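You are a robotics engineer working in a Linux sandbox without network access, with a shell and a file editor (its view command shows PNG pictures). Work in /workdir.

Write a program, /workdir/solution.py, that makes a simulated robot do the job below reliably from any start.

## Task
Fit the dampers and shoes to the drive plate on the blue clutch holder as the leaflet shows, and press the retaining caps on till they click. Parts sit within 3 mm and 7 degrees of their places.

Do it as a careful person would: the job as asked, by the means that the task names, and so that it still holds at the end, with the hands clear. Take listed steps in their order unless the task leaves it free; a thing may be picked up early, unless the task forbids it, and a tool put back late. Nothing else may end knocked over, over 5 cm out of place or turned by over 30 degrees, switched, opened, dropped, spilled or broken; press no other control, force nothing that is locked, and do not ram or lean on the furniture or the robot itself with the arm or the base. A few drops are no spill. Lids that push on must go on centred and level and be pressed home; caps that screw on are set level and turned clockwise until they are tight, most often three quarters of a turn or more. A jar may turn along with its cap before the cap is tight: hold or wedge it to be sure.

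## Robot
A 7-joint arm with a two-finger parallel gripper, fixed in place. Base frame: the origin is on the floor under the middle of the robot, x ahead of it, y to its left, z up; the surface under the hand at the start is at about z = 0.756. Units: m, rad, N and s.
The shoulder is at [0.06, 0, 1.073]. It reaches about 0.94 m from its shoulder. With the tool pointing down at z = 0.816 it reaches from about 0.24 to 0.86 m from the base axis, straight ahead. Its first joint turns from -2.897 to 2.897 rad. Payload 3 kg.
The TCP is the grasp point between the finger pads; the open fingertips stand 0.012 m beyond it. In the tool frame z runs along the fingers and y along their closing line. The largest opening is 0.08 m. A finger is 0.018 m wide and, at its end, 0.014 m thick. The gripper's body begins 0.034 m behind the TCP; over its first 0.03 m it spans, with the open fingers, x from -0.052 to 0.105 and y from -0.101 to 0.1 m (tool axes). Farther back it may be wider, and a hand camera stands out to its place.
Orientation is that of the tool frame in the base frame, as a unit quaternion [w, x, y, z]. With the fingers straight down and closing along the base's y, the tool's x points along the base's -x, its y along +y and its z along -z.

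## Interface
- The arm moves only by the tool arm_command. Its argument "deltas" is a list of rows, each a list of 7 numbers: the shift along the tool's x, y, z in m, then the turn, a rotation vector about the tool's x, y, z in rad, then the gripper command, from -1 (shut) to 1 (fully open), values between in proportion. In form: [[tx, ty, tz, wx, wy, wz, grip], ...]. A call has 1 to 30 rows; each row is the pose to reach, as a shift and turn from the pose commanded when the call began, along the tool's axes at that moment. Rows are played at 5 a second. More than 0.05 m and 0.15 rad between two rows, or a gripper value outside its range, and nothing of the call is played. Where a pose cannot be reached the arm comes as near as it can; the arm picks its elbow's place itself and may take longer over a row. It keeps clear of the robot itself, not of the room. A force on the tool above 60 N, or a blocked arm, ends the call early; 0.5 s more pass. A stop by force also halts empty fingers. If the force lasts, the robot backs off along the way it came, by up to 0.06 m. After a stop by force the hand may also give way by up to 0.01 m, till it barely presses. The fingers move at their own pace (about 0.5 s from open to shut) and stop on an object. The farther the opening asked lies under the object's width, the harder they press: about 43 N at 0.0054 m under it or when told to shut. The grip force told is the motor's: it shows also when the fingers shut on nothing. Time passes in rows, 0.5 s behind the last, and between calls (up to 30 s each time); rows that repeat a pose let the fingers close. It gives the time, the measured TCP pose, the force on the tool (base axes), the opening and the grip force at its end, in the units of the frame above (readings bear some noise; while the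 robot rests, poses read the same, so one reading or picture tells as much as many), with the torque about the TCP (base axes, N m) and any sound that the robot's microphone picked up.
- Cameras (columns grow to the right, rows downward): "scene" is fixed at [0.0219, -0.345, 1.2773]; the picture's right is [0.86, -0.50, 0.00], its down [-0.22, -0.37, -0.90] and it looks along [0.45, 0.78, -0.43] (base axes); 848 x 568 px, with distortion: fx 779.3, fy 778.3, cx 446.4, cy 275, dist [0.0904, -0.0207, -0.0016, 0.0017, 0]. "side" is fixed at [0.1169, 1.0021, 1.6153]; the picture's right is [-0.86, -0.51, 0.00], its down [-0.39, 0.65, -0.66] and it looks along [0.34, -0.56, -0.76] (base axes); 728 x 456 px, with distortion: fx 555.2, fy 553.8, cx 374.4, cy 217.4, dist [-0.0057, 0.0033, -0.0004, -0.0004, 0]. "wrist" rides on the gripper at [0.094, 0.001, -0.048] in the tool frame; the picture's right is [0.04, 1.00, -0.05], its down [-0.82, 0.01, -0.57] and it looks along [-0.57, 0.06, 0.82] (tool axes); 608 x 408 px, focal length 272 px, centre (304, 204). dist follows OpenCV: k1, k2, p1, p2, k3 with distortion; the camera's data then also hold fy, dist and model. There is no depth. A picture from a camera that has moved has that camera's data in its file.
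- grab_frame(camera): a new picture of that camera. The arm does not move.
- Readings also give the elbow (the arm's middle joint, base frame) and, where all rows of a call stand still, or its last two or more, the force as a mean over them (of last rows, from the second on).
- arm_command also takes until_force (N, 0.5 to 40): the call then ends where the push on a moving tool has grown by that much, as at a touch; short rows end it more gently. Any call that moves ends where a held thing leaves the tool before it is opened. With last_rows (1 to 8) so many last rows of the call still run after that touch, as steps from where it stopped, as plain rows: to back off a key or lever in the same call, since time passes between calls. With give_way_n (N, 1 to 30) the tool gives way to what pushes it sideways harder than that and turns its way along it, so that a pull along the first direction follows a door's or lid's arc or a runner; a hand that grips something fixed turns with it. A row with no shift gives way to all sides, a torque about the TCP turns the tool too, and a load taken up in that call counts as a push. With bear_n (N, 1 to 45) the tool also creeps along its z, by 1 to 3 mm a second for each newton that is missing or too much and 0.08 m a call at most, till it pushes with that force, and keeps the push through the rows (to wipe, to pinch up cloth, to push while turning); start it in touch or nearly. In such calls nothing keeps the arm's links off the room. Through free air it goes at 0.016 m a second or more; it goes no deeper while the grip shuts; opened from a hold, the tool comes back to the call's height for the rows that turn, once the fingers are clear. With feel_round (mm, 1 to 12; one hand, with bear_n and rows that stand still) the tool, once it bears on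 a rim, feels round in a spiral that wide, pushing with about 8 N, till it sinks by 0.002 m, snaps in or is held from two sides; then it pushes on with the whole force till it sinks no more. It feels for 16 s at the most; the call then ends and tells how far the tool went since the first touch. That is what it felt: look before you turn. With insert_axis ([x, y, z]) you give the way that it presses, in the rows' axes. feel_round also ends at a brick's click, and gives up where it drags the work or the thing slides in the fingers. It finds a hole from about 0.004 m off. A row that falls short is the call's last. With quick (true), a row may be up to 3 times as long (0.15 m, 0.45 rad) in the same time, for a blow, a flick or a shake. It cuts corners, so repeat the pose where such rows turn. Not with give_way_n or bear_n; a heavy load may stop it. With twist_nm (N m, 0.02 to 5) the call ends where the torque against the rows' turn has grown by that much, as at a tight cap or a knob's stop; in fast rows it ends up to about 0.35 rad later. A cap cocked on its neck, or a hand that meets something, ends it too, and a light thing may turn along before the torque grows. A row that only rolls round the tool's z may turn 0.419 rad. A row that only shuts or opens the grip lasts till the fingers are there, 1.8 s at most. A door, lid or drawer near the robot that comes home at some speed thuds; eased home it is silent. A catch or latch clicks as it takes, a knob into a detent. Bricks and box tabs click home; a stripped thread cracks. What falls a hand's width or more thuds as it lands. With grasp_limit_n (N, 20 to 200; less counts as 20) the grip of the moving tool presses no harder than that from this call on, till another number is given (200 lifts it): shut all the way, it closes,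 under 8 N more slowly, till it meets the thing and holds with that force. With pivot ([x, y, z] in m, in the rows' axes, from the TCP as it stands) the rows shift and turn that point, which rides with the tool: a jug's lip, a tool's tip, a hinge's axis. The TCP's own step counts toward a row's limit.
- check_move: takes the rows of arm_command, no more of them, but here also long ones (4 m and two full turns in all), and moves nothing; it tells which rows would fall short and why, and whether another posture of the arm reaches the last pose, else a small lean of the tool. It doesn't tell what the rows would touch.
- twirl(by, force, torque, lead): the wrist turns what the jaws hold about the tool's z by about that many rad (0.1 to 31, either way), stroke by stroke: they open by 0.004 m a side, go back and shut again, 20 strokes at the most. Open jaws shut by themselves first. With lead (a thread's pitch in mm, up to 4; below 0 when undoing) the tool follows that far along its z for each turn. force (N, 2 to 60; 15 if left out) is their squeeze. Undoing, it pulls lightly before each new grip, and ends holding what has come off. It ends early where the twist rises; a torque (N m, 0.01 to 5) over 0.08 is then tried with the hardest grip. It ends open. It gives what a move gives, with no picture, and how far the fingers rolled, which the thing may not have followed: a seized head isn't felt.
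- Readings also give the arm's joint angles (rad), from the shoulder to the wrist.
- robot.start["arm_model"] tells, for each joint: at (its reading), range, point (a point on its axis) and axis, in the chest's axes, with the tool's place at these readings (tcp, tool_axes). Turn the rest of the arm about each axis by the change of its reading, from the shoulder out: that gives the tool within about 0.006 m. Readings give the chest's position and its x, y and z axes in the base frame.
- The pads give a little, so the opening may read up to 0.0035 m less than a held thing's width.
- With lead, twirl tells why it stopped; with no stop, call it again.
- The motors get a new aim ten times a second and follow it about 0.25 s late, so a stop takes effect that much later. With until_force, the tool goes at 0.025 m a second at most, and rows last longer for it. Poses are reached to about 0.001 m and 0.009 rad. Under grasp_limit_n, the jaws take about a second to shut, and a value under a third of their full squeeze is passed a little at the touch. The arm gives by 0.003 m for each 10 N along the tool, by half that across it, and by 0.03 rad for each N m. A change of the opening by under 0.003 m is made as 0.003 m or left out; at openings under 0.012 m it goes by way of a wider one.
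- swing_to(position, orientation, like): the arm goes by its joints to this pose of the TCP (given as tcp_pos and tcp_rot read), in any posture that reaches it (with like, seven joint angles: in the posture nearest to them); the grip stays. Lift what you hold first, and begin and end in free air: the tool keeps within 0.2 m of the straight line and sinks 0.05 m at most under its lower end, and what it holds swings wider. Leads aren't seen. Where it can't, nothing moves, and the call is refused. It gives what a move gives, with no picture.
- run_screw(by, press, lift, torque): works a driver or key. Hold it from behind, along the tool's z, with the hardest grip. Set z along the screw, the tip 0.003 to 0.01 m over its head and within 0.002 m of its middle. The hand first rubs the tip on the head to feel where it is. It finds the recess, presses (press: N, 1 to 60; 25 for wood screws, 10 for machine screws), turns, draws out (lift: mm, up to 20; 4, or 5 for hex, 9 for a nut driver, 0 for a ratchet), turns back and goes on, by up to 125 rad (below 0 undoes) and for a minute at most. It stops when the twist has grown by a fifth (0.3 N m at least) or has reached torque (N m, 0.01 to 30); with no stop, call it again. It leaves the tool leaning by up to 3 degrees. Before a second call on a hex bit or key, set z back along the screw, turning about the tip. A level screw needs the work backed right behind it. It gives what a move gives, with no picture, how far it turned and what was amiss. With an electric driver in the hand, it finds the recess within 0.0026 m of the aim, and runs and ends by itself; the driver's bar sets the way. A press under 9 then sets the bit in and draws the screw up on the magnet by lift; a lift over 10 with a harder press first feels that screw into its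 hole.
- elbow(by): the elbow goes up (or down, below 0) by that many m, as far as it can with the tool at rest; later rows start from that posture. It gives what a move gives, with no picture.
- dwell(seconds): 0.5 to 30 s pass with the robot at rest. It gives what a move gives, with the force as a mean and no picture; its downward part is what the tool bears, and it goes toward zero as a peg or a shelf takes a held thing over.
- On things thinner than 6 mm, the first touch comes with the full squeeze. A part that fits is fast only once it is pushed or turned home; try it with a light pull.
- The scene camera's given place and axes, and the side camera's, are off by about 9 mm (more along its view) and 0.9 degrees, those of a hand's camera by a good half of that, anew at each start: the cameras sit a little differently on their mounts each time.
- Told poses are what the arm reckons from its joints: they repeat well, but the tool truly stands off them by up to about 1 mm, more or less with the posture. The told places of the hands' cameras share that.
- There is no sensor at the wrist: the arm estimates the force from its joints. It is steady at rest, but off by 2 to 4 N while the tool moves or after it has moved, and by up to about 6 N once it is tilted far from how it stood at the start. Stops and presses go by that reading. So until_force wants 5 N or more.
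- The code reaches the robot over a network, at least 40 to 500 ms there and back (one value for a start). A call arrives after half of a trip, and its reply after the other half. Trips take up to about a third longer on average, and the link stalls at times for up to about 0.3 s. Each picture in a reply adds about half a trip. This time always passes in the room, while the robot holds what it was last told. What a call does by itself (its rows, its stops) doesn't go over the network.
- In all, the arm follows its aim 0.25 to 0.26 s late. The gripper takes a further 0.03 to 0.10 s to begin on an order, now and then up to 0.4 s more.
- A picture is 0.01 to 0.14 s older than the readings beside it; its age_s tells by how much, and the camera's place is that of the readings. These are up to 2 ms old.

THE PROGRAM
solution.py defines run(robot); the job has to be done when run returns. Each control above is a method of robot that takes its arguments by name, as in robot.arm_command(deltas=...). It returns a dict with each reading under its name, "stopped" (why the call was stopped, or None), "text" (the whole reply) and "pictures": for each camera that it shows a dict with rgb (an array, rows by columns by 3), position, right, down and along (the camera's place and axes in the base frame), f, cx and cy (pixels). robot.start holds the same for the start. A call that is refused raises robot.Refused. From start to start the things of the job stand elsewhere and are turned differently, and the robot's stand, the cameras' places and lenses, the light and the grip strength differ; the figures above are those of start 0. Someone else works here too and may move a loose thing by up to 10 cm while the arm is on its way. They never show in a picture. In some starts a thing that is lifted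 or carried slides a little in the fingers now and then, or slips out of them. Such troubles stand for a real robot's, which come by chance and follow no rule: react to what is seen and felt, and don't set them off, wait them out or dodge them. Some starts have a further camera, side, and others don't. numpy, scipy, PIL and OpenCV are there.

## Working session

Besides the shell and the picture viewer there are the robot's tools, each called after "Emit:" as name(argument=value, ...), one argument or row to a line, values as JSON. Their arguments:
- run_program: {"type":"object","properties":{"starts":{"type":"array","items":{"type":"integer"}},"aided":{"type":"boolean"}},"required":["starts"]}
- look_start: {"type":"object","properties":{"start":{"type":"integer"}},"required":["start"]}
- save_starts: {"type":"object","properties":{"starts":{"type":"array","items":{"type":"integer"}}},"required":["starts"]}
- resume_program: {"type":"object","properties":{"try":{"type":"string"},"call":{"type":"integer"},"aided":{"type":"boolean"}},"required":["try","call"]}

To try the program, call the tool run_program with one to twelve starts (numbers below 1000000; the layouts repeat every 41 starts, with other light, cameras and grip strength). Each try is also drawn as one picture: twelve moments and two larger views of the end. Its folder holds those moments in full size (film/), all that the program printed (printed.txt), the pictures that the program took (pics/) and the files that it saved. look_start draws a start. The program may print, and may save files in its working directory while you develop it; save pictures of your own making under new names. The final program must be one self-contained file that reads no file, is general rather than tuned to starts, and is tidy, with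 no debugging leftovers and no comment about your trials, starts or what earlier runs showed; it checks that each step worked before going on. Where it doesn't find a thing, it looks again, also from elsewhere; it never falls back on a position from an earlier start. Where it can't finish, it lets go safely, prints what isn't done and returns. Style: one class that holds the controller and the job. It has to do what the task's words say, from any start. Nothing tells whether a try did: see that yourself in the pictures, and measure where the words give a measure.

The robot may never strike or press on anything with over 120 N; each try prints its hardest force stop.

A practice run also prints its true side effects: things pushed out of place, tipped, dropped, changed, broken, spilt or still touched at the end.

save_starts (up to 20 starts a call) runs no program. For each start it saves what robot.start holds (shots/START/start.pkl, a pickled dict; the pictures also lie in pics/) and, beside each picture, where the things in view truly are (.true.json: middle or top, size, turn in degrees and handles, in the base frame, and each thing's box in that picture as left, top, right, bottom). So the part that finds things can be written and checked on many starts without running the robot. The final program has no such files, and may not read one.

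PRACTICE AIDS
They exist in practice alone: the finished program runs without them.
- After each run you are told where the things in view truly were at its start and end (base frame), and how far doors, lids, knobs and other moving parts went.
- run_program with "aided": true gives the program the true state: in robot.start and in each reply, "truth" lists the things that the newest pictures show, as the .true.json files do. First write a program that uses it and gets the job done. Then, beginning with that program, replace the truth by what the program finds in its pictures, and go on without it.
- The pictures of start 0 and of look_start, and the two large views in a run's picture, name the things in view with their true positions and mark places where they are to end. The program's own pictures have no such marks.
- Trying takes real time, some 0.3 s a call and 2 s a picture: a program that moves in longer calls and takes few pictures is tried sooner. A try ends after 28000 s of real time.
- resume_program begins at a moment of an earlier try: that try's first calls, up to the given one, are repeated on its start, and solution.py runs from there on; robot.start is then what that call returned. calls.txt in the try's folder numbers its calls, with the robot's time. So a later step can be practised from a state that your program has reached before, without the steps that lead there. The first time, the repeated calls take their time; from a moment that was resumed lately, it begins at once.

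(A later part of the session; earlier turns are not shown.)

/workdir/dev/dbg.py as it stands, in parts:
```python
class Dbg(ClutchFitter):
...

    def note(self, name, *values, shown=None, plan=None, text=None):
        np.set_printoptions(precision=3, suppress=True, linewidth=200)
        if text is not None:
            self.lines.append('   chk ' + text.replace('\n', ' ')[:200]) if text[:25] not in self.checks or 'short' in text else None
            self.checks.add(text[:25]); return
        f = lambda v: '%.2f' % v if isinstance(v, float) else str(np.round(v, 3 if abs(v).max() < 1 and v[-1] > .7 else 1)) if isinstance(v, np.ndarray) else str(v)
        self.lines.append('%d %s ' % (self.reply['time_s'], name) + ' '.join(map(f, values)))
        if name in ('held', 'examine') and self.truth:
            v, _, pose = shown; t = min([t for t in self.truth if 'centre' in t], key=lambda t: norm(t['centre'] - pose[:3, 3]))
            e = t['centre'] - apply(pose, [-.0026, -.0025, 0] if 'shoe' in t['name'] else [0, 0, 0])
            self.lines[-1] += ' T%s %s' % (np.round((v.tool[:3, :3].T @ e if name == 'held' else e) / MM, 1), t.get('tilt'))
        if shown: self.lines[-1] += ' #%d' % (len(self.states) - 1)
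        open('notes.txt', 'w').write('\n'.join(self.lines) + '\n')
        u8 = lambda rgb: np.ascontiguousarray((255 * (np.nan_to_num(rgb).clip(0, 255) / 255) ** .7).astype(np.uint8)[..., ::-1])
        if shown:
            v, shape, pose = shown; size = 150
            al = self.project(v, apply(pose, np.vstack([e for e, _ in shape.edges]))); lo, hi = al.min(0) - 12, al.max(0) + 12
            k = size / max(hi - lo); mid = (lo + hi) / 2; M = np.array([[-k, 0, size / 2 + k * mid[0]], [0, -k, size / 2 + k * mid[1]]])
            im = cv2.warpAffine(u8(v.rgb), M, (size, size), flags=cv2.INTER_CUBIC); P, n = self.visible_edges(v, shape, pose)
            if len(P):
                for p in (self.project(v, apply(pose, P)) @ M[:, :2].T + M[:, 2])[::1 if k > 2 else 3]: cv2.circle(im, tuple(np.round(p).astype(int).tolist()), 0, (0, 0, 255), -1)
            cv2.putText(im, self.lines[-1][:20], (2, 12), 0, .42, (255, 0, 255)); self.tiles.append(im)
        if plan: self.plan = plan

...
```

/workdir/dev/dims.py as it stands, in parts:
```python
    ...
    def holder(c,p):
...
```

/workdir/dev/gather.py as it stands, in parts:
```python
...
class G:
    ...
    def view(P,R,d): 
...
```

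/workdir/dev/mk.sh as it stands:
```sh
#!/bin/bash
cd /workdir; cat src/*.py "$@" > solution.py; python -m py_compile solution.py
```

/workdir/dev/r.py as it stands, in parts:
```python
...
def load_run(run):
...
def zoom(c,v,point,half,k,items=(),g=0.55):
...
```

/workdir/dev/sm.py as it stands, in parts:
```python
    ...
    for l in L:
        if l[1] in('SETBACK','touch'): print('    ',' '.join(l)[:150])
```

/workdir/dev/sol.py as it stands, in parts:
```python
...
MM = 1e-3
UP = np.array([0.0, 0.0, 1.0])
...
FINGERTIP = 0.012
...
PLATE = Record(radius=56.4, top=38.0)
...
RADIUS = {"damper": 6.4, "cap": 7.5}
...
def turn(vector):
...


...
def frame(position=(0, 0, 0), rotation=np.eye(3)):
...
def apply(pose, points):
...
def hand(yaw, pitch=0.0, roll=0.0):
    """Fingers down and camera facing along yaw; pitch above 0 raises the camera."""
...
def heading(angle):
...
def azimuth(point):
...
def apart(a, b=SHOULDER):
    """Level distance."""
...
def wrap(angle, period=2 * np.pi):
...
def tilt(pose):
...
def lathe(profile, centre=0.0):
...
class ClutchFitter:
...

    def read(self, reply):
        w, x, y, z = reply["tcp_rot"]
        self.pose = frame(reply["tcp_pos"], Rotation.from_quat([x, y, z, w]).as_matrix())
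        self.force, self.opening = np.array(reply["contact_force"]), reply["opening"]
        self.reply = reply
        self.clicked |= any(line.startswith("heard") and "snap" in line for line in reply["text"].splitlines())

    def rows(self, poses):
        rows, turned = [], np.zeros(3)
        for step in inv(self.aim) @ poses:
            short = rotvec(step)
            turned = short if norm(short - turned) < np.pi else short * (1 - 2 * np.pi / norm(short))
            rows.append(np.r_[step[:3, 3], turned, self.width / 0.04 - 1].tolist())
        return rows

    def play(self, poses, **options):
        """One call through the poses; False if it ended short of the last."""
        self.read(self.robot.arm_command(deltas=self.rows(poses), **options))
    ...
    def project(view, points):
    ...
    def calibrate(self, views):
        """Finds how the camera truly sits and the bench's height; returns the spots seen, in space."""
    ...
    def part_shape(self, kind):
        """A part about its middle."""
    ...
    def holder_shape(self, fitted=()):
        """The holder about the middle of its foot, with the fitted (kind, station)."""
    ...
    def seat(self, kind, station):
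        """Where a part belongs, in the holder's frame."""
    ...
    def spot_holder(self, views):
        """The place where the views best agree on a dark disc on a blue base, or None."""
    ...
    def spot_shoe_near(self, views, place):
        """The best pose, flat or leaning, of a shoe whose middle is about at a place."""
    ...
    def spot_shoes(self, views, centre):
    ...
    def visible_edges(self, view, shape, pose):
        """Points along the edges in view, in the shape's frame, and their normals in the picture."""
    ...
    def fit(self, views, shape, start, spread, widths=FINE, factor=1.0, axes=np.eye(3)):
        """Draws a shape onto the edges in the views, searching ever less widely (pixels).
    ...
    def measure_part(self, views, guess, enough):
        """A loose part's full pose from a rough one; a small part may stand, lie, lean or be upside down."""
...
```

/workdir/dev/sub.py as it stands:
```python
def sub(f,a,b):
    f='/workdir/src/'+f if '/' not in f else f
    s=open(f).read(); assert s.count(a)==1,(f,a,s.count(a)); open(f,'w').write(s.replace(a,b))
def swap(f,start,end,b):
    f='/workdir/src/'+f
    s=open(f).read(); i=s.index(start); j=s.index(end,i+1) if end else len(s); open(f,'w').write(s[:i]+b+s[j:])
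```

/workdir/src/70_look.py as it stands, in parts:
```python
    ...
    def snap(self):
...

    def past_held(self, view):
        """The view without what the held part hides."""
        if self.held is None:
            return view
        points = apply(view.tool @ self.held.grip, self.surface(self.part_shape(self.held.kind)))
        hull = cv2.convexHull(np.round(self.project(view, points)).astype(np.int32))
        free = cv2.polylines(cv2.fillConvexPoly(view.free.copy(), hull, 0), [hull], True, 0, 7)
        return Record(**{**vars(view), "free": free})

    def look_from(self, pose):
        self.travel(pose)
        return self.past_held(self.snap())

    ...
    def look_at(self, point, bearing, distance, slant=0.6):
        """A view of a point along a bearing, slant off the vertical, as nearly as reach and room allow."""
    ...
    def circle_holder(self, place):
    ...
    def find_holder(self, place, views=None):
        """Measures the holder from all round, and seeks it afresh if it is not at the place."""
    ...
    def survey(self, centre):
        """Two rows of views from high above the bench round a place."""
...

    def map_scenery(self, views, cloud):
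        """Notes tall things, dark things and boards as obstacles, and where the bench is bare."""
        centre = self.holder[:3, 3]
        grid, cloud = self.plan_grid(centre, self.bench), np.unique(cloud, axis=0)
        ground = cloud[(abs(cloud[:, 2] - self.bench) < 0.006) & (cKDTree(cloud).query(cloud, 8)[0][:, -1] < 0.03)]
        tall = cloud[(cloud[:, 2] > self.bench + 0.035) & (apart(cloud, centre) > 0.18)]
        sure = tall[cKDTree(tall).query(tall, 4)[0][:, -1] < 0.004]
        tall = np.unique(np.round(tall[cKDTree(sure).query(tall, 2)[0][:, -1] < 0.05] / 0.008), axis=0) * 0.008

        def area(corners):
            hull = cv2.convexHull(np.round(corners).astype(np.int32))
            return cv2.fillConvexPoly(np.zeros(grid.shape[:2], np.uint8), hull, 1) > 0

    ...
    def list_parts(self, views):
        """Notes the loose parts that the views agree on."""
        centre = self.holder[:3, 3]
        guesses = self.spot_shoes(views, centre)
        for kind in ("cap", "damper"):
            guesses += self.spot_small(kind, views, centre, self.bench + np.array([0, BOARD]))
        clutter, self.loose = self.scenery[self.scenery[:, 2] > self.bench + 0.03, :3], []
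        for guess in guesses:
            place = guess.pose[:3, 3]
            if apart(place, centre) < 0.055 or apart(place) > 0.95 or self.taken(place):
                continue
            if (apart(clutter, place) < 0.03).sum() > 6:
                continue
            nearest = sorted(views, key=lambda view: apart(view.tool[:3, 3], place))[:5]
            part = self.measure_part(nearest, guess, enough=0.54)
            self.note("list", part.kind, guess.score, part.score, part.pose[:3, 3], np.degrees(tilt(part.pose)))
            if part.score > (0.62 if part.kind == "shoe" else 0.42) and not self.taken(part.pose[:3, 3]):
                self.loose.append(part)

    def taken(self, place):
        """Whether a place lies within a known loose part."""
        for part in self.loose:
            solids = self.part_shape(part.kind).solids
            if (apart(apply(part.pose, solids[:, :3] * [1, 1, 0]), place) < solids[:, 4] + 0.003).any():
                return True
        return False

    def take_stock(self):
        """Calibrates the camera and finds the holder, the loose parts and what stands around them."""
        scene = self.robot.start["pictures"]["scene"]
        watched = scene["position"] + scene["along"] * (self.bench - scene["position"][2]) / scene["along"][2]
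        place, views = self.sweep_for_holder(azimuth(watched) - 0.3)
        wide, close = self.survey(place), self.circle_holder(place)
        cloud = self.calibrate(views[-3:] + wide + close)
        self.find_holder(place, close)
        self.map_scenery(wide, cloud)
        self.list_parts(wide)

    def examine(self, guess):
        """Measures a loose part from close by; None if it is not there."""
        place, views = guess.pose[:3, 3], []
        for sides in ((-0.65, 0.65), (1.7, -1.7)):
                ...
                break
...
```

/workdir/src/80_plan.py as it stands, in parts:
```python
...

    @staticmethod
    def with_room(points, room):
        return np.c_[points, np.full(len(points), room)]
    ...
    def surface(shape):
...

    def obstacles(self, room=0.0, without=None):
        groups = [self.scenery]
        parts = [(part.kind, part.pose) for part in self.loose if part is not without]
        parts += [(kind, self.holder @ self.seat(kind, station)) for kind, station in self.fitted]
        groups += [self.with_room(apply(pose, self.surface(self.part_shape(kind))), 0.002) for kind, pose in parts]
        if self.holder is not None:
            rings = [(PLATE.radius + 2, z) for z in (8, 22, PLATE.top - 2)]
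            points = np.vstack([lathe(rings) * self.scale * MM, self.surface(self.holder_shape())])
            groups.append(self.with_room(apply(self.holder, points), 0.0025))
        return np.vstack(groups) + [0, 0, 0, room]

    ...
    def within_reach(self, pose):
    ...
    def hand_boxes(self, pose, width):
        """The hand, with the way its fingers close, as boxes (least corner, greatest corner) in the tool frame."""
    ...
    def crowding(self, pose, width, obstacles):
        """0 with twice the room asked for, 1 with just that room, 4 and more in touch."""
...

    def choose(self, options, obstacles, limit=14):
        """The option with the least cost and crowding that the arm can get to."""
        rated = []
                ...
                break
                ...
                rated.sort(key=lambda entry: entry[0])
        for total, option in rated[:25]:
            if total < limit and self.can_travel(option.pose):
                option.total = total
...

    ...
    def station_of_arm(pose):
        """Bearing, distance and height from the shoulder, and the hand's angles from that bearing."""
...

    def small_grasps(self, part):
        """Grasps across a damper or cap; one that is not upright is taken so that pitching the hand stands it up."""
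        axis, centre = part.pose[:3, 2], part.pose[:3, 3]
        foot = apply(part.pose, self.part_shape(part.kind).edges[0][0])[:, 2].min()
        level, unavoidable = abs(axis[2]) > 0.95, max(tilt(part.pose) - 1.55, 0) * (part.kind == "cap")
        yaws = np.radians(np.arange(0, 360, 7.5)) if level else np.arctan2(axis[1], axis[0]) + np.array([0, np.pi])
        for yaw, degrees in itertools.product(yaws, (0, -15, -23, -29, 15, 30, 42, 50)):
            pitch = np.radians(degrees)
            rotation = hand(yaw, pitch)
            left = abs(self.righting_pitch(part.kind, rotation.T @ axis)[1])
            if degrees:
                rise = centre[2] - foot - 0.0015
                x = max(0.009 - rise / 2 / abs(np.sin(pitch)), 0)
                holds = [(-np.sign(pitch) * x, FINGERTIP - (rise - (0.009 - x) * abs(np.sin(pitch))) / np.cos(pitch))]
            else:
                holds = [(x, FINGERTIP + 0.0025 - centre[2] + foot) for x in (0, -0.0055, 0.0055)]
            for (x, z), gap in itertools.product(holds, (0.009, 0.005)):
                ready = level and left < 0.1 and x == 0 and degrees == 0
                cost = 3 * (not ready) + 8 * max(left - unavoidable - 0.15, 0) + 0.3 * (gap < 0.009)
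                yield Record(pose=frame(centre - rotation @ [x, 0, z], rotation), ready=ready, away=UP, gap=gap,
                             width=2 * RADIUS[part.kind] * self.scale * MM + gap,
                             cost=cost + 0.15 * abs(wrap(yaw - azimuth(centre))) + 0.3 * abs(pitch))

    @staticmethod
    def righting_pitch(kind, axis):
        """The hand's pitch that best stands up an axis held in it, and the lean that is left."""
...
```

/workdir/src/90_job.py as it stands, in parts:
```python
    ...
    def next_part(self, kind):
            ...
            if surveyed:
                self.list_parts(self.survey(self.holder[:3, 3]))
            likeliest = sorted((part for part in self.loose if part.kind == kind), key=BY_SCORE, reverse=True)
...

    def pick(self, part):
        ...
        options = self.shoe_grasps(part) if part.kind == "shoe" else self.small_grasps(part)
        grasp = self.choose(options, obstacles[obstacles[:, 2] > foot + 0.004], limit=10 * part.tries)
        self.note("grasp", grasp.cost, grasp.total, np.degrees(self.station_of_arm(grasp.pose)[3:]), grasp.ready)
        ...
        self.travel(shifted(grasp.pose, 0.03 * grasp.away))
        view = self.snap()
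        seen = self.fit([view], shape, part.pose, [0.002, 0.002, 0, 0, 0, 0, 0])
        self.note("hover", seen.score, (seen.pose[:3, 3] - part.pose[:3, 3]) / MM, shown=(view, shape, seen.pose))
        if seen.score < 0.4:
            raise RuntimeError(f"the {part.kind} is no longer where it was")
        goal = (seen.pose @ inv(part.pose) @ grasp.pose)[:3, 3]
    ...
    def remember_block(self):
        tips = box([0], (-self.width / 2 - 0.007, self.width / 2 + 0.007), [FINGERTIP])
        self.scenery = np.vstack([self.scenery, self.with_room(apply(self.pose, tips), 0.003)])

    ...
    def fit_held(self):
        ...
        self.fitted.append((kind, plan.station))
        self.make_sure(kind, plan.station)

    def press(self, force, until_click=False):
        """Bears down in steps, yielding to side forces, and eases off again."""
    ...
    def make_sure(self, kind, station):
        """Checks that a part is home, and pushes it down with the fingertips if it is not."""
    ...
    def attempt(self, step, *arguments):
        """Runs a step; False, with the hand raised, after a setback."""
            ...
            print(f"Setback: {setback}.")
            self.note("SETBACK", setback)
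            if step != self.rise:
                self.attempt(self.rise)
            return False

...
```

```bash
cd /workdir && awk '$1>480 && $1<900' runs/021_start22/notes.txt | grep -v -E "list (damper|shoe)|pin|track|held|felt" | cut -c1-170 | tail -48
```

```text
495 examine cap 0.77 [0.566 0.536 0.768] 0.00 T[-0.  -1.4 -0.7] 0 #65
495 grasp 0.00 0.00 [-1.7  0.   0. ] True
499 hover 0.74 [-0.  -0.2 -0. ] #66
505 grip 14.00 15.34 [ 0.6 -0.2  0.5]
528 lowered [ 0.4 -0.6  0.4] 8.08 [-2.  -0.9  1.7]
528 pressed True [-2.  -0.9  1.7] [ 0.5 -0.3  0.2] [0. 0. 0.]
537 released 0.00
537 seated cap 0.75 0.00 [ 0.  -0.   0.5] #70
547 examine cap 0.78 [0.484 0.467 0.768] 0.00 T[ 0.4 -0.9 -0.8] 0 #72
547 grasp 0.01 0.01 [4.7 0.  0. ] True
551 hover 0.75 [-0.2  0.1 -0. ] #73
558 grip 13.70 15.34 [ 0.8 -0.6  0.4]
582 lowered [ 0.2 -0.1  1.7] 8.08 [ 2.9 -0.1  3. ]
585 pressed True [ 2.6 -1.3  7.3] [ 1.9 -0.4  0.8] [-0.  -0.1 -3.2]
594 released 0.00
594 seated cap 0.73 -0.15 [-0.1  0.1  0.5] #77
605 examine cap 0.56 [0.48  0.526 0.762] 59.64 T[-1.4  0.5 -3.4] 113 #79
622 examine cap 0.52 [0.479 0.527 0.76 ] 113.05 T[ 0.3 -1.1 -1.1] 113 #81
622 SETBACK there is no room or reach for the hand
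638 examine cap 0.56 [0.48  0.526 0.761] 63.29 T[-1.  -0.  -2.3] 113 #83
655 examine cap 0.44 [0.478 0.527 0.76 ] 112.42 T[ 0.5 -1.2 -0.9] 113 #85
697 list cap 0.4247859 0.43 [0.477 0.521 0.756] 30.87
717 examine cap 0.64 [0.478 0.527 0.76 ] 111.33 T[ 0.6 -0.8 -0.9] 113 #97
734 examine cap 0.49 [0.479 0.527 0.76 ] 112.71 T[ 0.4 -1.1 -0.9] 113 #99
734 SETBACK no loose cap is to be seen
777 list cap 0.41275978 0.42 [0.479 0.527 0.761] 51.03
777 list cap 0.22402467 0.42 [0.479 0.527 0.761] 51.03
777 SETBACK no loose cap is to be seen
823 list cap 0.42122716 0.43 [0.476 0.52  0.758] 27.97
843 examine cap 0.57 [0.479 0.525 0.762] 57.82 T[ 0.4  0.6 -2.7] 113 #121
860 examine cap 0.45 [0.479 0.527 0.76 ] 114.41 T[ 0.4 -0.8 -1.1] 113 #123
860 SETBACK no loose cap is to be seen
```

```bash
cd /workdir && cut -d' ' -f4- runs/021_start22/calls.txt | cut -c1-90 | sed -E 's/[0-9.]+/N/g' | sort | uniq -c | sort -rn | head; grep -n "60" runs/021_start22/calls.txt | grep -i "N" | grep -v "^[0-9]*:[0-9]* [0-9.]* s [a-z_]*$" | head -5; awk '$1>860 && $1<1000' runs/021_start22/notes.txt | grep -v -E "list (damper|shoe)" | cut -c1-170; awk '$1<480' runs/021_start22/notes.txt | grep -E "felt|wig|set d|grasp|grip" | cut -c1-100
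```

```text
    427 arm_command
    259 grab_frame
    102 check_move
904 list cap 0.42395177 0.49 [0.479 0.526 0.761] 67.98
924 examine cap 0.58 [0.48  0.526 0.762] 60.28 T[-0.9  0.5 -2.6] 113 #135
941 examine cap 0.53 [0.478 0.527 0.76 ] 111.65 T[ 0.7 -1.1 -0.6] 113 #137
941 SETBACK there is no room or reach for the hand
957 examine cap 0.60 [0.478 0.527 0.76 ] 111.89 T[ 0.6 -1.  -0.6] 113 #139
973 examine cap 0.51 [0.478 0.527 0.76 ] 112.02 T[ 0.6 -1.  -0.7] 113 #141
973 SETBACK there is no room or reach for the hand
989 examine cap 0.58 [0.48  0.526 0.762] 60.31 T[-1.1  0.4 -2.6] 113 #143
109 grasp 0.01 0.01 [2.8 0.  0. ] True
120 grip 8.30 13.09 [0.1 0.4 0.5]
140 felt [ 0.2  0.  10.2] [ 0.4  0.1 -0.6]
160 grasp 0.01 0.01 [2.6 0.  0. ] True
171 grip 8.50 13.09 [0.1 0.3 0.6]
192 felt [-0.2  1.2 12.4] [ 0.8 -0.8  1. ]
193 felt [ 0.2  0.9 12.3] [1.1 0.2 0.7]
199 wiggled [ 1.9  1.1 -0.6]
221 grasp 0.01 0.01 [3. 0. 0.] True
231 grip 8.60 13.09 [0.  0.1 0.4]
252 felt [-0.3 -0.8 10.9] [ 1.2  0.9 -1.4]
272 grasp 1.48 1.93 [-48.2   0.2   7.4] True
284 grip 27.60 27.87 [1.  0.1 1.1]
308 felt [ 0.3 -1.3  1.5] [ 2.1 -3.  -1.3]
330 grasp 0.36 0.36 [-104.3    0.    -0.4] True
345 grip 27.30 27.87 [ 0.1  0.4 -0.7]
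366 felt [ 0.2 -0.4 21.5] [ 1.1  0.8 -4. ]
369 felt [ 0.    -0.3    0.915] [-1.2 -2.2 -2.3]
390 grasp 4.18 4.80 [ 62.5 -20.3  -6.8] False
401 grip 27.70 27.87 [0.892 0.175 0.763]
404 set down 1.09 1.09 [0.617 0.395 0.775] [  0.6 -20.1   0. ]
434 grasp 0.00 0.00 [15.2  0.2 -0.3] True
444 grip 27.40 27.87 [-0.6  0.3  0.5]
```

```bash
cd /workdir/dev && cat > q4.py <<'E'
from r import *
at=load_run('021_start22'); T=[]
P=np.array([0.479,0.526,0.759])
for i in (78,79,80,81):
    c,v=at(i); T.append(zoom(c,v,P,55,3,g=0.8))
cv2.imwrite('/workdir/dev/o.png',np.hstack(T))
E
python q4.py
```

```text
(no output)
```

View /workdir/dev/o.png

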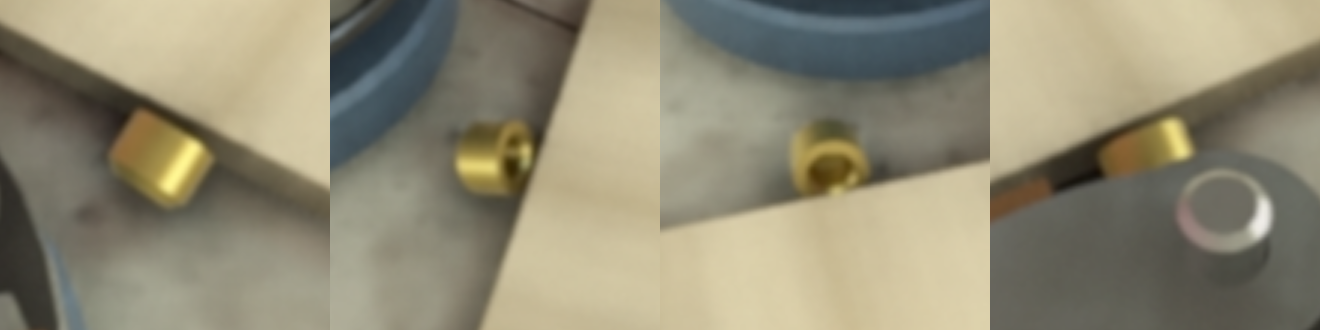

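```bash
cd /workdir && for s in 13 36 1; do echo == $s; grep -v -E "list|chk|map|pin|hover" runs/021_start$s/notes.txt | grep -B4 -A2 SETBACK | cut -c1-120; done; grep -A12 "^104 SETB" runs/021_start13/notes.txt | grep "list damper"; grep -A5 "^359 SETB" runs/021_start36/notes.txt | grep "list shoe"
```

```text
== 13
90 examine damper 0.89 [0.597 0.494 0.78 ] 0.00 T[-0.1 -0.6  0.5] 0 #20
90 grasp 0.01 0.01 [2.4 0.  0. ] True
98 grip 10.50 13.46 [-0.  0.  1.]
101 held 0.67 [-0.   0.4  8.8] [-0. -0. -0.] 10.50 T[ 0.2 -1.  -0.4] 0 #22
104 SETBACK the arm fell short (stopped in row 9: the held thing left the tool; the commanded pose is now the measured o
153 examine damper 0.77 [0.514 0.593 0.771] 0.00 T[ 0.3 -0.6  0.5] 0 #34
153 grasp 0.20 0.20 [-75.1   0.    0. ] True
--
334 seated damper 0.46 0.13 [ 0.   0.  -0.3] #58
345 examine shoe 0.81 [0.274 0.821 0.783] 0.12 T[ 0.7 -0.3 -0.5] 0 #60
345 grasp 2.98 2.98 [ 36.6 -19.9   0.1] False
353 grip 28.00 28.56 [-0.1 -0.2  0.3]
355 SETBACK the arm fell short (stopped in row 4: the held thing left the tool; the commanded pose is now the measured o
403 examine shoe 0.82 [0.27  0.813 0.782] 0.26 T[ 1.  -0.2 -0.4] 0 #73
403 grasp 1.62 1.62 [34.3 -9.7 -6.8] True
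411 grip 28.30 28.56 [0.157 0.289 0.753]
414 held 0.83 [-5.5  5.9 14.3] [ 0.7 -0.3  0.3] 28.30 T[ 0.8 -1.  -0.2] 1 #75
416 SETBACK the arm fell short (stopped in row 4: the held thing left the tool; the commanded pose is now the measured o
466 examine shoe 0.82 [0.268 0.778 0.783] 0.37 T[ 0.7 -0.3 -0.9] 0 #87
466 grasp 0.28 0.28 [13.8  0.  -0.4] True
== 36
342 examine shoe 0.74 [0.125 0.605 0.77 ] 1.57 T[-0.3  0.5 -0.6] 0 #55
342 grasp 0.00 0.00 [-63.5   0.5  -1.5] True
353 grip 25.00 25.62 [ 0.2 -0.  -0.3]
356 held 0.84 [-0.3  4.4 12.9] [-1.  -0.4  0.2] 25.00 T[0.4 0.6 0.3] 0 #57
359 SETBACK the arm fell short (stopped in row 10: the held thing left the tool; the commanded pose is now the measured 
406 examine shoe 0.70 [0.157 0.623 0.769] 0.77 T[-0.3  0.1  0.1] 0 #69
406 grasp 0.00 0.00 [-97.8  -0.2  -0.7] True
== 1
310 seated shoe 0.77 0.50 [0.018 0.322 0.817] #53
323 examine shoe 0.80 [0.137 0.695 0.785] 0.48 T[-0.3  0.5 -0.2] 0 #55
323 grasp 0.07 0.07 [40.7  0.  -0.5] True
331 grip 26.70 27.42 [0.1 0.2 0.6]
333 SETBACK the arm fell short (stopped in row 4: the held thing left the tool; the commanded pose is now the measured o
379 examine shoe 0.82 [0.124 0.702 0.785] 0.26 T[0.  0.1 0.1] 0 #68
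379 grasp 0.07 0.07 [52.8  0.  -0.3] True
133 list damper 1.1615295 0.67 [0.53  0.463 0.78 ] 0.00
133 list damper 0.85754395 0.75 [0.514 0.593 0.77 ] 0.00
133 list damper 0.7657857 0.57 [0.489 0.592 0.771] 0.00
133 list damper 0.64655495 0.66 [0.531 0.464 0.777] 0.00
389 list shoe 0.66 0.73 [0.158 0.623 0.77 ] 2.94
389 list shoe 0.33 0.37 [0.348 0.828 0.752] 15.69
```

```bash
cd /workdir/dev && python - <<'E'
from sub import *
swap('70_look.py','    def past_held(','    def look_from(','''    def masked(self, view, points):
        """The view without what a convex body hides."""
        hull = cv2.convexHull(np.round(self.project(view, points).clip(-5000, 5000)).astype(np.int32))
        free = cv2.polylines(cv2.fillConvexPoly(view.free.copy(), hull, 0), [hull], True, 0, 7)
        return Record(**{**vars(view), "free": free})

    def past_held(self, view):
        if self.held is None:
            return view
        return self.masked(view, apply(view.tool @ self.held.grip, self.surface(self.part_shape(self.held.kind))))

    def past_holder(self, view):
        return self.masked(view, self.holder_surface())

    def on_holder(self, place):
        return apart(place, self.holder[:3, 3]) < PLATE.radius * self.scale * MM

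''')
swap('70_look.py','    def examine(',None,'''    def look_over_bench(self):
        """Surveys the bench anew; after setbacks from farther to one side or the other."""
        centre = self.holder[:3, 3]
        aside = (0, 0, 0.2, -0.2)[self.setbacks % 4]
        views = self.survey(centre + aside * heading(azimuth(centre) + np.pi / 2))
        place = self.spot_holder(views)
        if place is not None and apart(place, centre) > 0.012:
            self.find_holder(place, self.circle_holder(place))
        if not aside:
            self.map_scenery(views)
        self.list_parts(views)

    def examine(self, guess):
        """Measures a loose part from close by; None if it is not there."""
        place, views = guess.pose[:3, 3], []
        for sides in ((-0.65, 0.65), (1.7, -1.7)):
            views += [self.look_at(place, azimuth(place) + side, 0.135) for side in sides]
            clear = views if self.on_holder(place) else [self.past_holder(view) for view in views]
            near = self.spot_shoe_near(clear, place) if guess.kind == "shoe" else []
            part = self.measure_part(clear, near[0] if near else guess, enough=0.66)
            self.note("examine", part.kind, part.score, part.pose[:3, 3], np.degrees(tilt(part.pose)), shown=(views[-1], self.part_shape(part.kind), part.pose))
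            if part.score > 0.66 and tilt(part.pose) < 0.5:
                break
        return part if part.score + 0.3 * guess.score > 0.72 - 0.03 * min(self.setbacks, 5) else None
''')
sub('70_look.py','def map_scenery(self, views, cloud):','def map_scenery(self, views):')
sub('70_look.py','np.unique(cloud, axis=0)\n','np.unique(self.cloud, axis=0)\n')
sub('70_look.py','cloud = self.calibrate(views[-3:] + wide + close)','self.cloud = self.calibrate(views[-3:] + wide + close)')
sub('70_look.py','self.map_scenery(wide, cloud)','self.map_scenery(wide)')
sub('70_look.py','''        centre = self.holder[:3, 3]
        guesses = self.spot_shoes(views, centre)''','''        centre = np.mean([view.tool[:3, 3] for view in views], 0)
        views = [self.past_holder(view) for view in views]
        guesses = self.spot_shoes(views, centre)''')
sub('70_look.py','if apart(place, centre) < 0.055 or apart(place) > 0.95','if self.on_holder(place) or apart(place) > 0.95')
sub('10_init.py','''        self.scenery =''','''        self.setbacks = 0
        self.cloud = np.zeros((0, 3))
        self.scenery =''')
sub('80_plan.py','''            rings = [(PLATE.radius + 2, z) for z in (8, 22, PLATE.top - 2)]
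            points = np.vstack([lathe(rings) * self.scale * MM, self.surface(self.holder_shape())])
            groups.append(self.with_room(apply(self.holder, points), 0.0025))
''','''            groups.append(self.with_room(self.holder_surface(), 0.0025))
''')
sub('80_plan.py','''    def obstacles(''','''    def holder_surface(self):
        rings = lathe([(PLATE.radius + 2, z) for z in (8, 22, PLATE.top - 2)]) * self.scale * MM
        return apply(self.holder, np.vstack([rings, self.surface(self.holder_shape(self.fitted))]))

    def obstacles(''')
sub('80_plan.py','''        parts = [(part.kind, part.pose) for part in self.loose if part is not without]
        parts += [(kind, self.holder @ self.seat(kind, station)) for kind, station in self.fitted]
        groups += [self.with_room(apply(pose, self.surface(self.part_shape(kind))), 0.002) for kind, pose in parts]
''','''        groups += [self.with_room(apply(part.pose, self.surface(self.part_shape(part.kind))), 0.002)
                   for part in self.loose if part is not without]
''')
sub('80_plan.py','self.holder_surface(), 0.0025)','self.holder_surface(), 0.0022)')
sub('90_job.py','limit=10 * part.tries)','limit=10 + 8 * self.setbacks)')
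sub('90_job.py','''        view = self.snap()
        seen = self.fit(''','''        view = self.snap() if self.on_holder(part.pose[:3, 3]) else self.past_holder(self.snap())
        seen = self.fit(''')
sub('90_job.py','''        if seen.score < 0.4:
''','''        if seen.score < 0.3 and len(self.visible_edges(view, shape, part.pose)[0]) > 25:
''')
sub('90_job.py','''        self.make_sure(kind, plan.station)
''','''        self.make_sure(kind, plan.station)
        self.setbacks = 0
''')
sub('90_job.py','''            self.note("SETBACK", setback)
''','''            self.note("SETBACK", setback)
            self.setbacks += 1
''')
sub('/workdir/dev/dbg.py','''    def note(self, name''','''    def read(self, reply):
        super().read(reply)
        s = reply.get('stopped') or ''
        if 'left the tool' in s: self.note('SLIP', self.held.kind if self.held else None, 'from holder %.0f height %.0f' % (apart(self.pose[:3, 3], self.holder[:3, 3]) / MM, (self.pose[2, 3] - self.bench) / MM))
        elif s and s.split(':')[-1][:14] not in self.checks or '60' in s:
            import traceback
            self.checks.add(s.split(':')[-1][:14]); self.note('STOP', '>'.join(f.name for f in traceback.extract_stack()[-6:-2]), s)

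    def run(self):
        super().run()
        if len(self.fitted) == 9 and getattr(self, 'after', True):
            self.look_over_bench()
            for p in self.loose:
                self.note('FALSE', p.kind, p.score, p.pose[:3, 3]); self.attempt(self.examine, p)
            self.attempt(self.withdraw)

    def note(self, name''')
sub('/workdir/dev/sm.py',"in('SETBACK','touch'): print","in('SETBACK','touch','SLIP','FALSE') and 'left' not in l or l[1]=='STOP' and 'lower' not in l[2] or l[1]=='STOP' and '60' in l: print")
E
cat > q5.py <<'E'
from r import *
at=load_run('021_start22'); 
for ids in ((78,79,80,81),(82,83,84,85)):
    c=at(ids[-1])[0]; V=[c.past_holder(at(i)[1]) for i in ids]; g=Record(kind='cap',pose=frame([0.479,0.526,0.759]))
    for n in (2,4):
        t=time.time(); p=c.measure_part(V[:n],g,0.66); print(n,round(p.score,2),p.pose[:3,3].round(4),np.degrees(tilt(p.pose)).round(),round(time.time()-t,1))
    ob=c.obstacles(without=[q for q in c.loose if apart(q.pose[:3,3],p.pose[:3,3])<0.01][0]); foot=apply(p.pose,c.surface(c.part_shape('cap')))[:,2].min(); ob=ob[ob[:,2]>foot+0.004]
    R=sorted([(round(o.cost+c.crowding(o.pose,o.width,ob),1),round(o.cost,1),c.within_reach(o.pose),np.degrees(c.station_of_arm(o.pose)[3:5]).round().tolist(),o.gap) for o in c.small_grasps(p)])
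    print(R[:6])
c=at(95)[0]; c.note=lambda *a,**k: a[1]=='cap' and print(a); c.list_parts([at(i)[1] for i in range(86,96)])
E
python q5.py | sed 's/np.float64//g'
```

```text
2 0.56 [0.48  0.525 0.762] 60.0 2.4
4 0.6 [0.479 0.527 0.76 ] 113.0 4.2
[((27.8), (10.5), np.True_, [104.0, 0.0], 0.009), ((28.1), (10.8), np.True_, [104.0, 0.0], 0.005), ((28.4), (13.8), np.True_, [-75.0, 42.0], 0.005), ((28.9), (13.5), np.True_, [-75.0, 42.0], 0.009), ((30.5), (12.1), np.True_, [-75.0, 30.0], 0.005), ((31.3), (11.8), np.True_, [-75.0, 30.0], 0.009)]
2 0.57 [0.478 0.527 0.76 ] 112.0 2.3
4 0.57 [0.478 0.527 0.76 ] 112.0 4.1
[((27.5), (10.5), np.True_, [103.0, 0.0], 0.009), ((27.8), (10.8), np.True_, [103.0, 0.0], 0.005), ((28.7), (13.8), np.True_, [-77.0, 42.0], 0.005), ((30.6), (12.1), np.True_, [-77.0, 30.0], 0.005), ((30.6), (13.5), np.True_, [-77.0, 42.0], 0.009), ((33.2), (11.8), np.True_, [-77.0, 30.0], 0.009)]
('list', 'cap', np.float32(0.42568648), (0.437884977885655), array([0.477, 0.521, 0.756]), (31.07110103058012))
```

```bash
cd /workdir/dev && python - <<'E'
from sub import *
swap('80_plan.py','    def small_grasps(','    @staticmethod\n    def righting_pitch','''    def small_grasps(self, part):
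        """Grasps across a damper or cap; one that is not upright is taken so that pitching the hand stands it up."""
        axis, centre = part.pose[:3, 2], part.pose[:3, 3]
        height = centre[2] - apply(part.pose, self.part_shape(part.kind).edges[0][0])[:, 2].min()
        level, unavoidable = abs(axis[2]) > 0.95, max(tilt(part.pose) - 1.55, 0) * (part.kind == "cap")
        skews = np.radians(np.arange(0, 180, 7.5) if level else [0, 14, -14])
        for skew, end, pitch in itertools.product(skews, (0, np.pi), np.radians([0, -15, -23, -29, 15, 30, 42, 50])):
            yaw = np.arctan2(axis[1], axis[0]) + end + skew
            rotation = hand(yaw, pitch)
            left = abs(self.righting_pitch(part.kind, rotation.T @ axis)[1])
            cost = 8 * max(left - unavoidable - 0.15, 0) + 8 * abs(skew) * (not level)
            cost += 0.15 * abs(wrap(yaw - azimuth(centre))) + 0.3 * abs(pitch)
            if pitch:
                rise, sine = height - 0.0015, abs(np.sin(pitch))
                x = max(0.009 - rise / 2 / sine, 0)
                holds = [(-np.sign(pitch) * x, FINGERTIP - (rise - (0.009 - x) * sine) / np.cos(pitch), 0)]
            else:
                holds = [(x, FINGERTIP + 0.0025 - height, 2 * (abs(x) > 0.006)) for x in (0, -0.0055, 0.0055, -0.008, 0.008)]
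            for (x, z, risk), gap in itertools.product(holds, (0.009, 0.005)):
                ready = level and left < 0.1 and x == 0 and pitch == 0
                yield Record(pose=frame(centre - rotation @ [x, 0, z], rotation), ready=ready, away=UP, gap=gap,
                             width=2 * RADIUS[part.kind] * self.scale * MM + gap,
                             cost=cost + risk + 3 * (not ready) + 0.3 * (gap < 0.009))

''')
E
cat >> q5.py <<'E'
o=min(c.small_grasps(p),key=lambda o:o.cost+c.crowding(o.pose,o.width,ob)); b=c.hand_boxes(o.pose,o.width); l=apply(inv(o.pose),ob[:,:3])[:,None]; g=np.maximum(b[:,0]-l,l-b[:,1]).max(2)
print(apply(inv(o.pose),p.pose[:3,3])/MM, (g.min(0)/MM).round(1), (ob[g.argmin(0)][:,2]-c.bench).round(3))
E
python q5.py | sed 's/np.float64//g'
```

```text
2 0.56 [0.48  0.525 0.762] 60.0 2.3
4 0.6 [0.479 0.527 0.76 ] 113.0 4.0
[((27.8), (10.5), np.True_, [104.0, 0.0], 0.009), ((28.1), (10.8), np.True_, [104.0, 0.0], 0.005), ((28.4), (13.8), np.True_, [-75.0, 42.0], 0.005), ((28.9), (13.5), np.True_, [-75.0, 42.0], 0.009), ((30.5), (12.1), np.True_, [-75.0, 30.0], 0.005), ((31.3), (11.8), np.True_, [-75.0, 30.0], 0.009)]
2 0.57 [0.478 0.527 0.76 ] 112.0 2.4
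4 0.57 [0.478 0.527 0.76 ] 112.0 4.1
[((27.5), (10.5), np.True_, [103.0, 0.0], 0.009), ((27.8), (10.8), np.True_, [103.0, 0.0], 0.005), ((28.7), (13.8), np.True_, [-77.0, 42.0], 0.005), ((30.6), (12.1), np.True_, [-77.0, 30.0], 0.005), ((30.6), (13.5), np.True_, [-77.0, 42.0], 0.009), ((33.2), (11.8), np.True_, [-77.0, 30.0], 0.009)]
('list', 'cap', np.float32(0.42568648), (0.437884977885655), array([0.477, 0.521, 0.756]), (31.07110103058012))
[5.5   0.    6.121] [  1.2   5.2   4.2  -2.5  -0.9  45.2  78.9 100.9] [0.01  0.022 0.036 0.054 0.062 0.036 0.065 0.065]
```

```bash
cd /workdir/dev && python - <<'E'
from sub import *
swap('80_plan.py','    def small_grasps(','    @staticmethod\n    def righting_pitch','''    def small_grasps(self, part):
        """Grasps across a damper or cap; one that is not upright is taken so that pitching the hand stands it up."""
        axis, centre = part.pose[:3, 2], part.pose[:3, 3]
        height = centre[2] - apply(part.pose, self.part_shape(part.kind).edges[0][0])[:, 2].min()
        level, unavoidable = abs(axis[2]) > 0.95, max(tilt(part.pose) - 1.55, 0) * (part.kind == "cap")
        skews = np.radians(np.arange(0, 180, 7.5) if level else [0, 14, -14])
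        pitches = np.radians([0, -15, -23, -29, 15, 30, 42, 50])
        for skew, end, pitch, roll in itertools.product(skews, (0, np.pi), pitches, [0] if level else [0, 0.12, -0.12]):
            yaw = np.arctan2(axis[1], axis[0]) + end + skew
            rotation = turn(roll * heading(yaw)) @ hand(yaw, pitch)
            left = abs(self.righting_pitch(part.kind, rotation.T @ axis)[1])
            cost = 8 * max(left - unavoidable - 0.15, 0) + 8 * abs(skew) * (not level) + 15 * abs(roll)
            cost += 0.15 * abs(wrap(yaw - azimuth(centre))) + 0.3 * abs(pitch)
            for (x, z, risk), gap in itertools.product(self.holds(height - 0.018 * abs(roll), pitch), (0.009, 0.005)):
                ready = level and left < 0.1 and x == 0 and pitch == 0
                yield Record(pose=frame(centre - rotation @ [x, 0, z], rotation), ready=ready, away=UP, gap=gap,
                             width=2 * RADIUS[part.kind] * self.scale * MM + gap,
                             cost=cost + risk + 3 * (not ready) + 0.3 * (gap < 0.009))

    @staticmethod
    def holds(height, pitch):
        """Where on the pads (x, z, at what risk) a point at a height can be held with the fingertips off the ground."""
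        if not pitch:
            return [(x, FINGERTIP + 0.0025 - height, 2 * (abs(x) > 0.006)) for x in (0, -0.0055, 0.0055, -0.008, 0.008)]
        rise, sine = height - 0.0015, abs(np.sin(pitch))
        x = max(0.009 - rise / 2 / sine, 0)
        return [(-np.sign(pitch) * x, FINGERTIP - (rise - (0.009 - x) * sine) / np.cos(pitch), 0)]

''')
sub('80_plan.py','''        for total, option in rated[:25]:
            if total < limit and''','''        for total, option in rated[:25]:
            if total - option.cost < limit and''')
sub('80_plan.py','limit=14','limit=12')
sub('90_job.py','limit=10 + 8 * self.setbacks','limit=7 + 5 * self.setbacks')
E
python q5.py | sed 's/np.float64//g' | tail -3
```

```text
[((20.9), (13.6), np.True_, [-73.0, 30.0], 0.009), ((20.9), (13.9), np.True_, [-73.0, 30.0], 0.005), ((22.4), (12.2), np.True_, [103.0, 0.0], 0.009), ((22.7), (12.5), np.True_, [103.0, 0.0], 0.005), ((25.5), (15.6), np.True_, [106.0, -23.0], 0.009), ((25.8), (15.9), np.True_, [106.0, -23.0], 0.005)]
('list', 'cap', np.float32(0.42568648), (0.437884977885655), array([0.477, 0.521, 0.756]), (31.07110103058012))
[-4.281  0.     9.276] [-1.1  3.3  8.3 11.9 10.1 24.2 65.4 92.7] [0.01  0.01  0.01  0.01  0.01  0.062 0.01  0.01 ]
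```

```bash
cd /workdir/dev && python - <<'E'
from sub import *
sub('80_plan.py','cost = 8 * max(left - unavoidable - 0.15, 0) + 8 * abs(skew) * (not level) + 15 * abs(roll)','cost = 8 * np.clip(left - unavoidable - 0.15, 0, 0.7) + 5 * abs(skew) * (not level) + 10 * abs(roll)')
sub('80_plan.py','2 * (abs(x) > 0.006))','abs(x) > 0.006)')
sub('90_job.py','self.list_parts(self.survey(self.holder[:3, 3]))','self.look_over_bench()')
sub('70_look.py','(0.62 if part.kind == "shoe" else 0.42) and','(0.62 if part.kind == "shoe" else 0.4) - self.leniency() and')
sub('70_look.py','0.72 - 0.03 * min(self.setbacks, 5) else','0.72 - self.leniency() else')
sub('70_look.py','''    def taken(self''','''    def leniency(self):
        """How much poorer a match is accepted, as setbacks pile up."""
        return 0.03 * min(self.setbacks, 5)

    def taken(self''')
E
python q5.py | sed 's/np.float64//g' | tail -3; cd ..; dev/mk.sh dev/dbg.py
```

```text
2 0.57 [0.478 0.527 0.76 ] 112.0 2.2
4 0.57 [0.478 0.527 0.76 ] 112.0 3.8
[((17.5), (10.2), np.True_, [-73.0, 30.0], 0.009), ((17.5), (10.5), np.True_, [-73.0, 30.0], 0.005), ((20.1), (10.2), np.True_, [106.0, -23.0], 0.009), ((20.2), (10.1), np.True_, [103.0, 0.0], 0.009), ((20.4), (10.5), np.True_, [106.0, -23.0], 0.005), ((20.5), (10.4), np.True_, [103.0, 0.0], 0.005)]
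Traceback (most recent call last):
  File "/workdir/dev/q5.py", line 10, in <module>
    c=at(95)[0]; c.note=lambda *a,**k: a[1]=='cap' and print(a); c.list_parts([at(i)[1] for i in range(86,96)])
                                                                 ~~~~~~~~~~~~^^^^^^^^^^^^^^^^^^^^^^^^^^^^^^^^^^
  File "/workdir/dev/sol.py", line 807, in list_parts
    if part.score > (0.62 if part.kind == "shoe" else 0.4) - self.leniency() and not self.taken(part.pose[:3, 3]):
                                                             ~~~~~~~~~~~~~^^
  File "/workdir/dev/sol.py", line 812, in leniency
    return 0.03 * min(self.setbacks, 5)
                      ^^^^^^^^^^^^^
AttributeError: 'ClutchFitter' object has no attribute 'setbacks'
```

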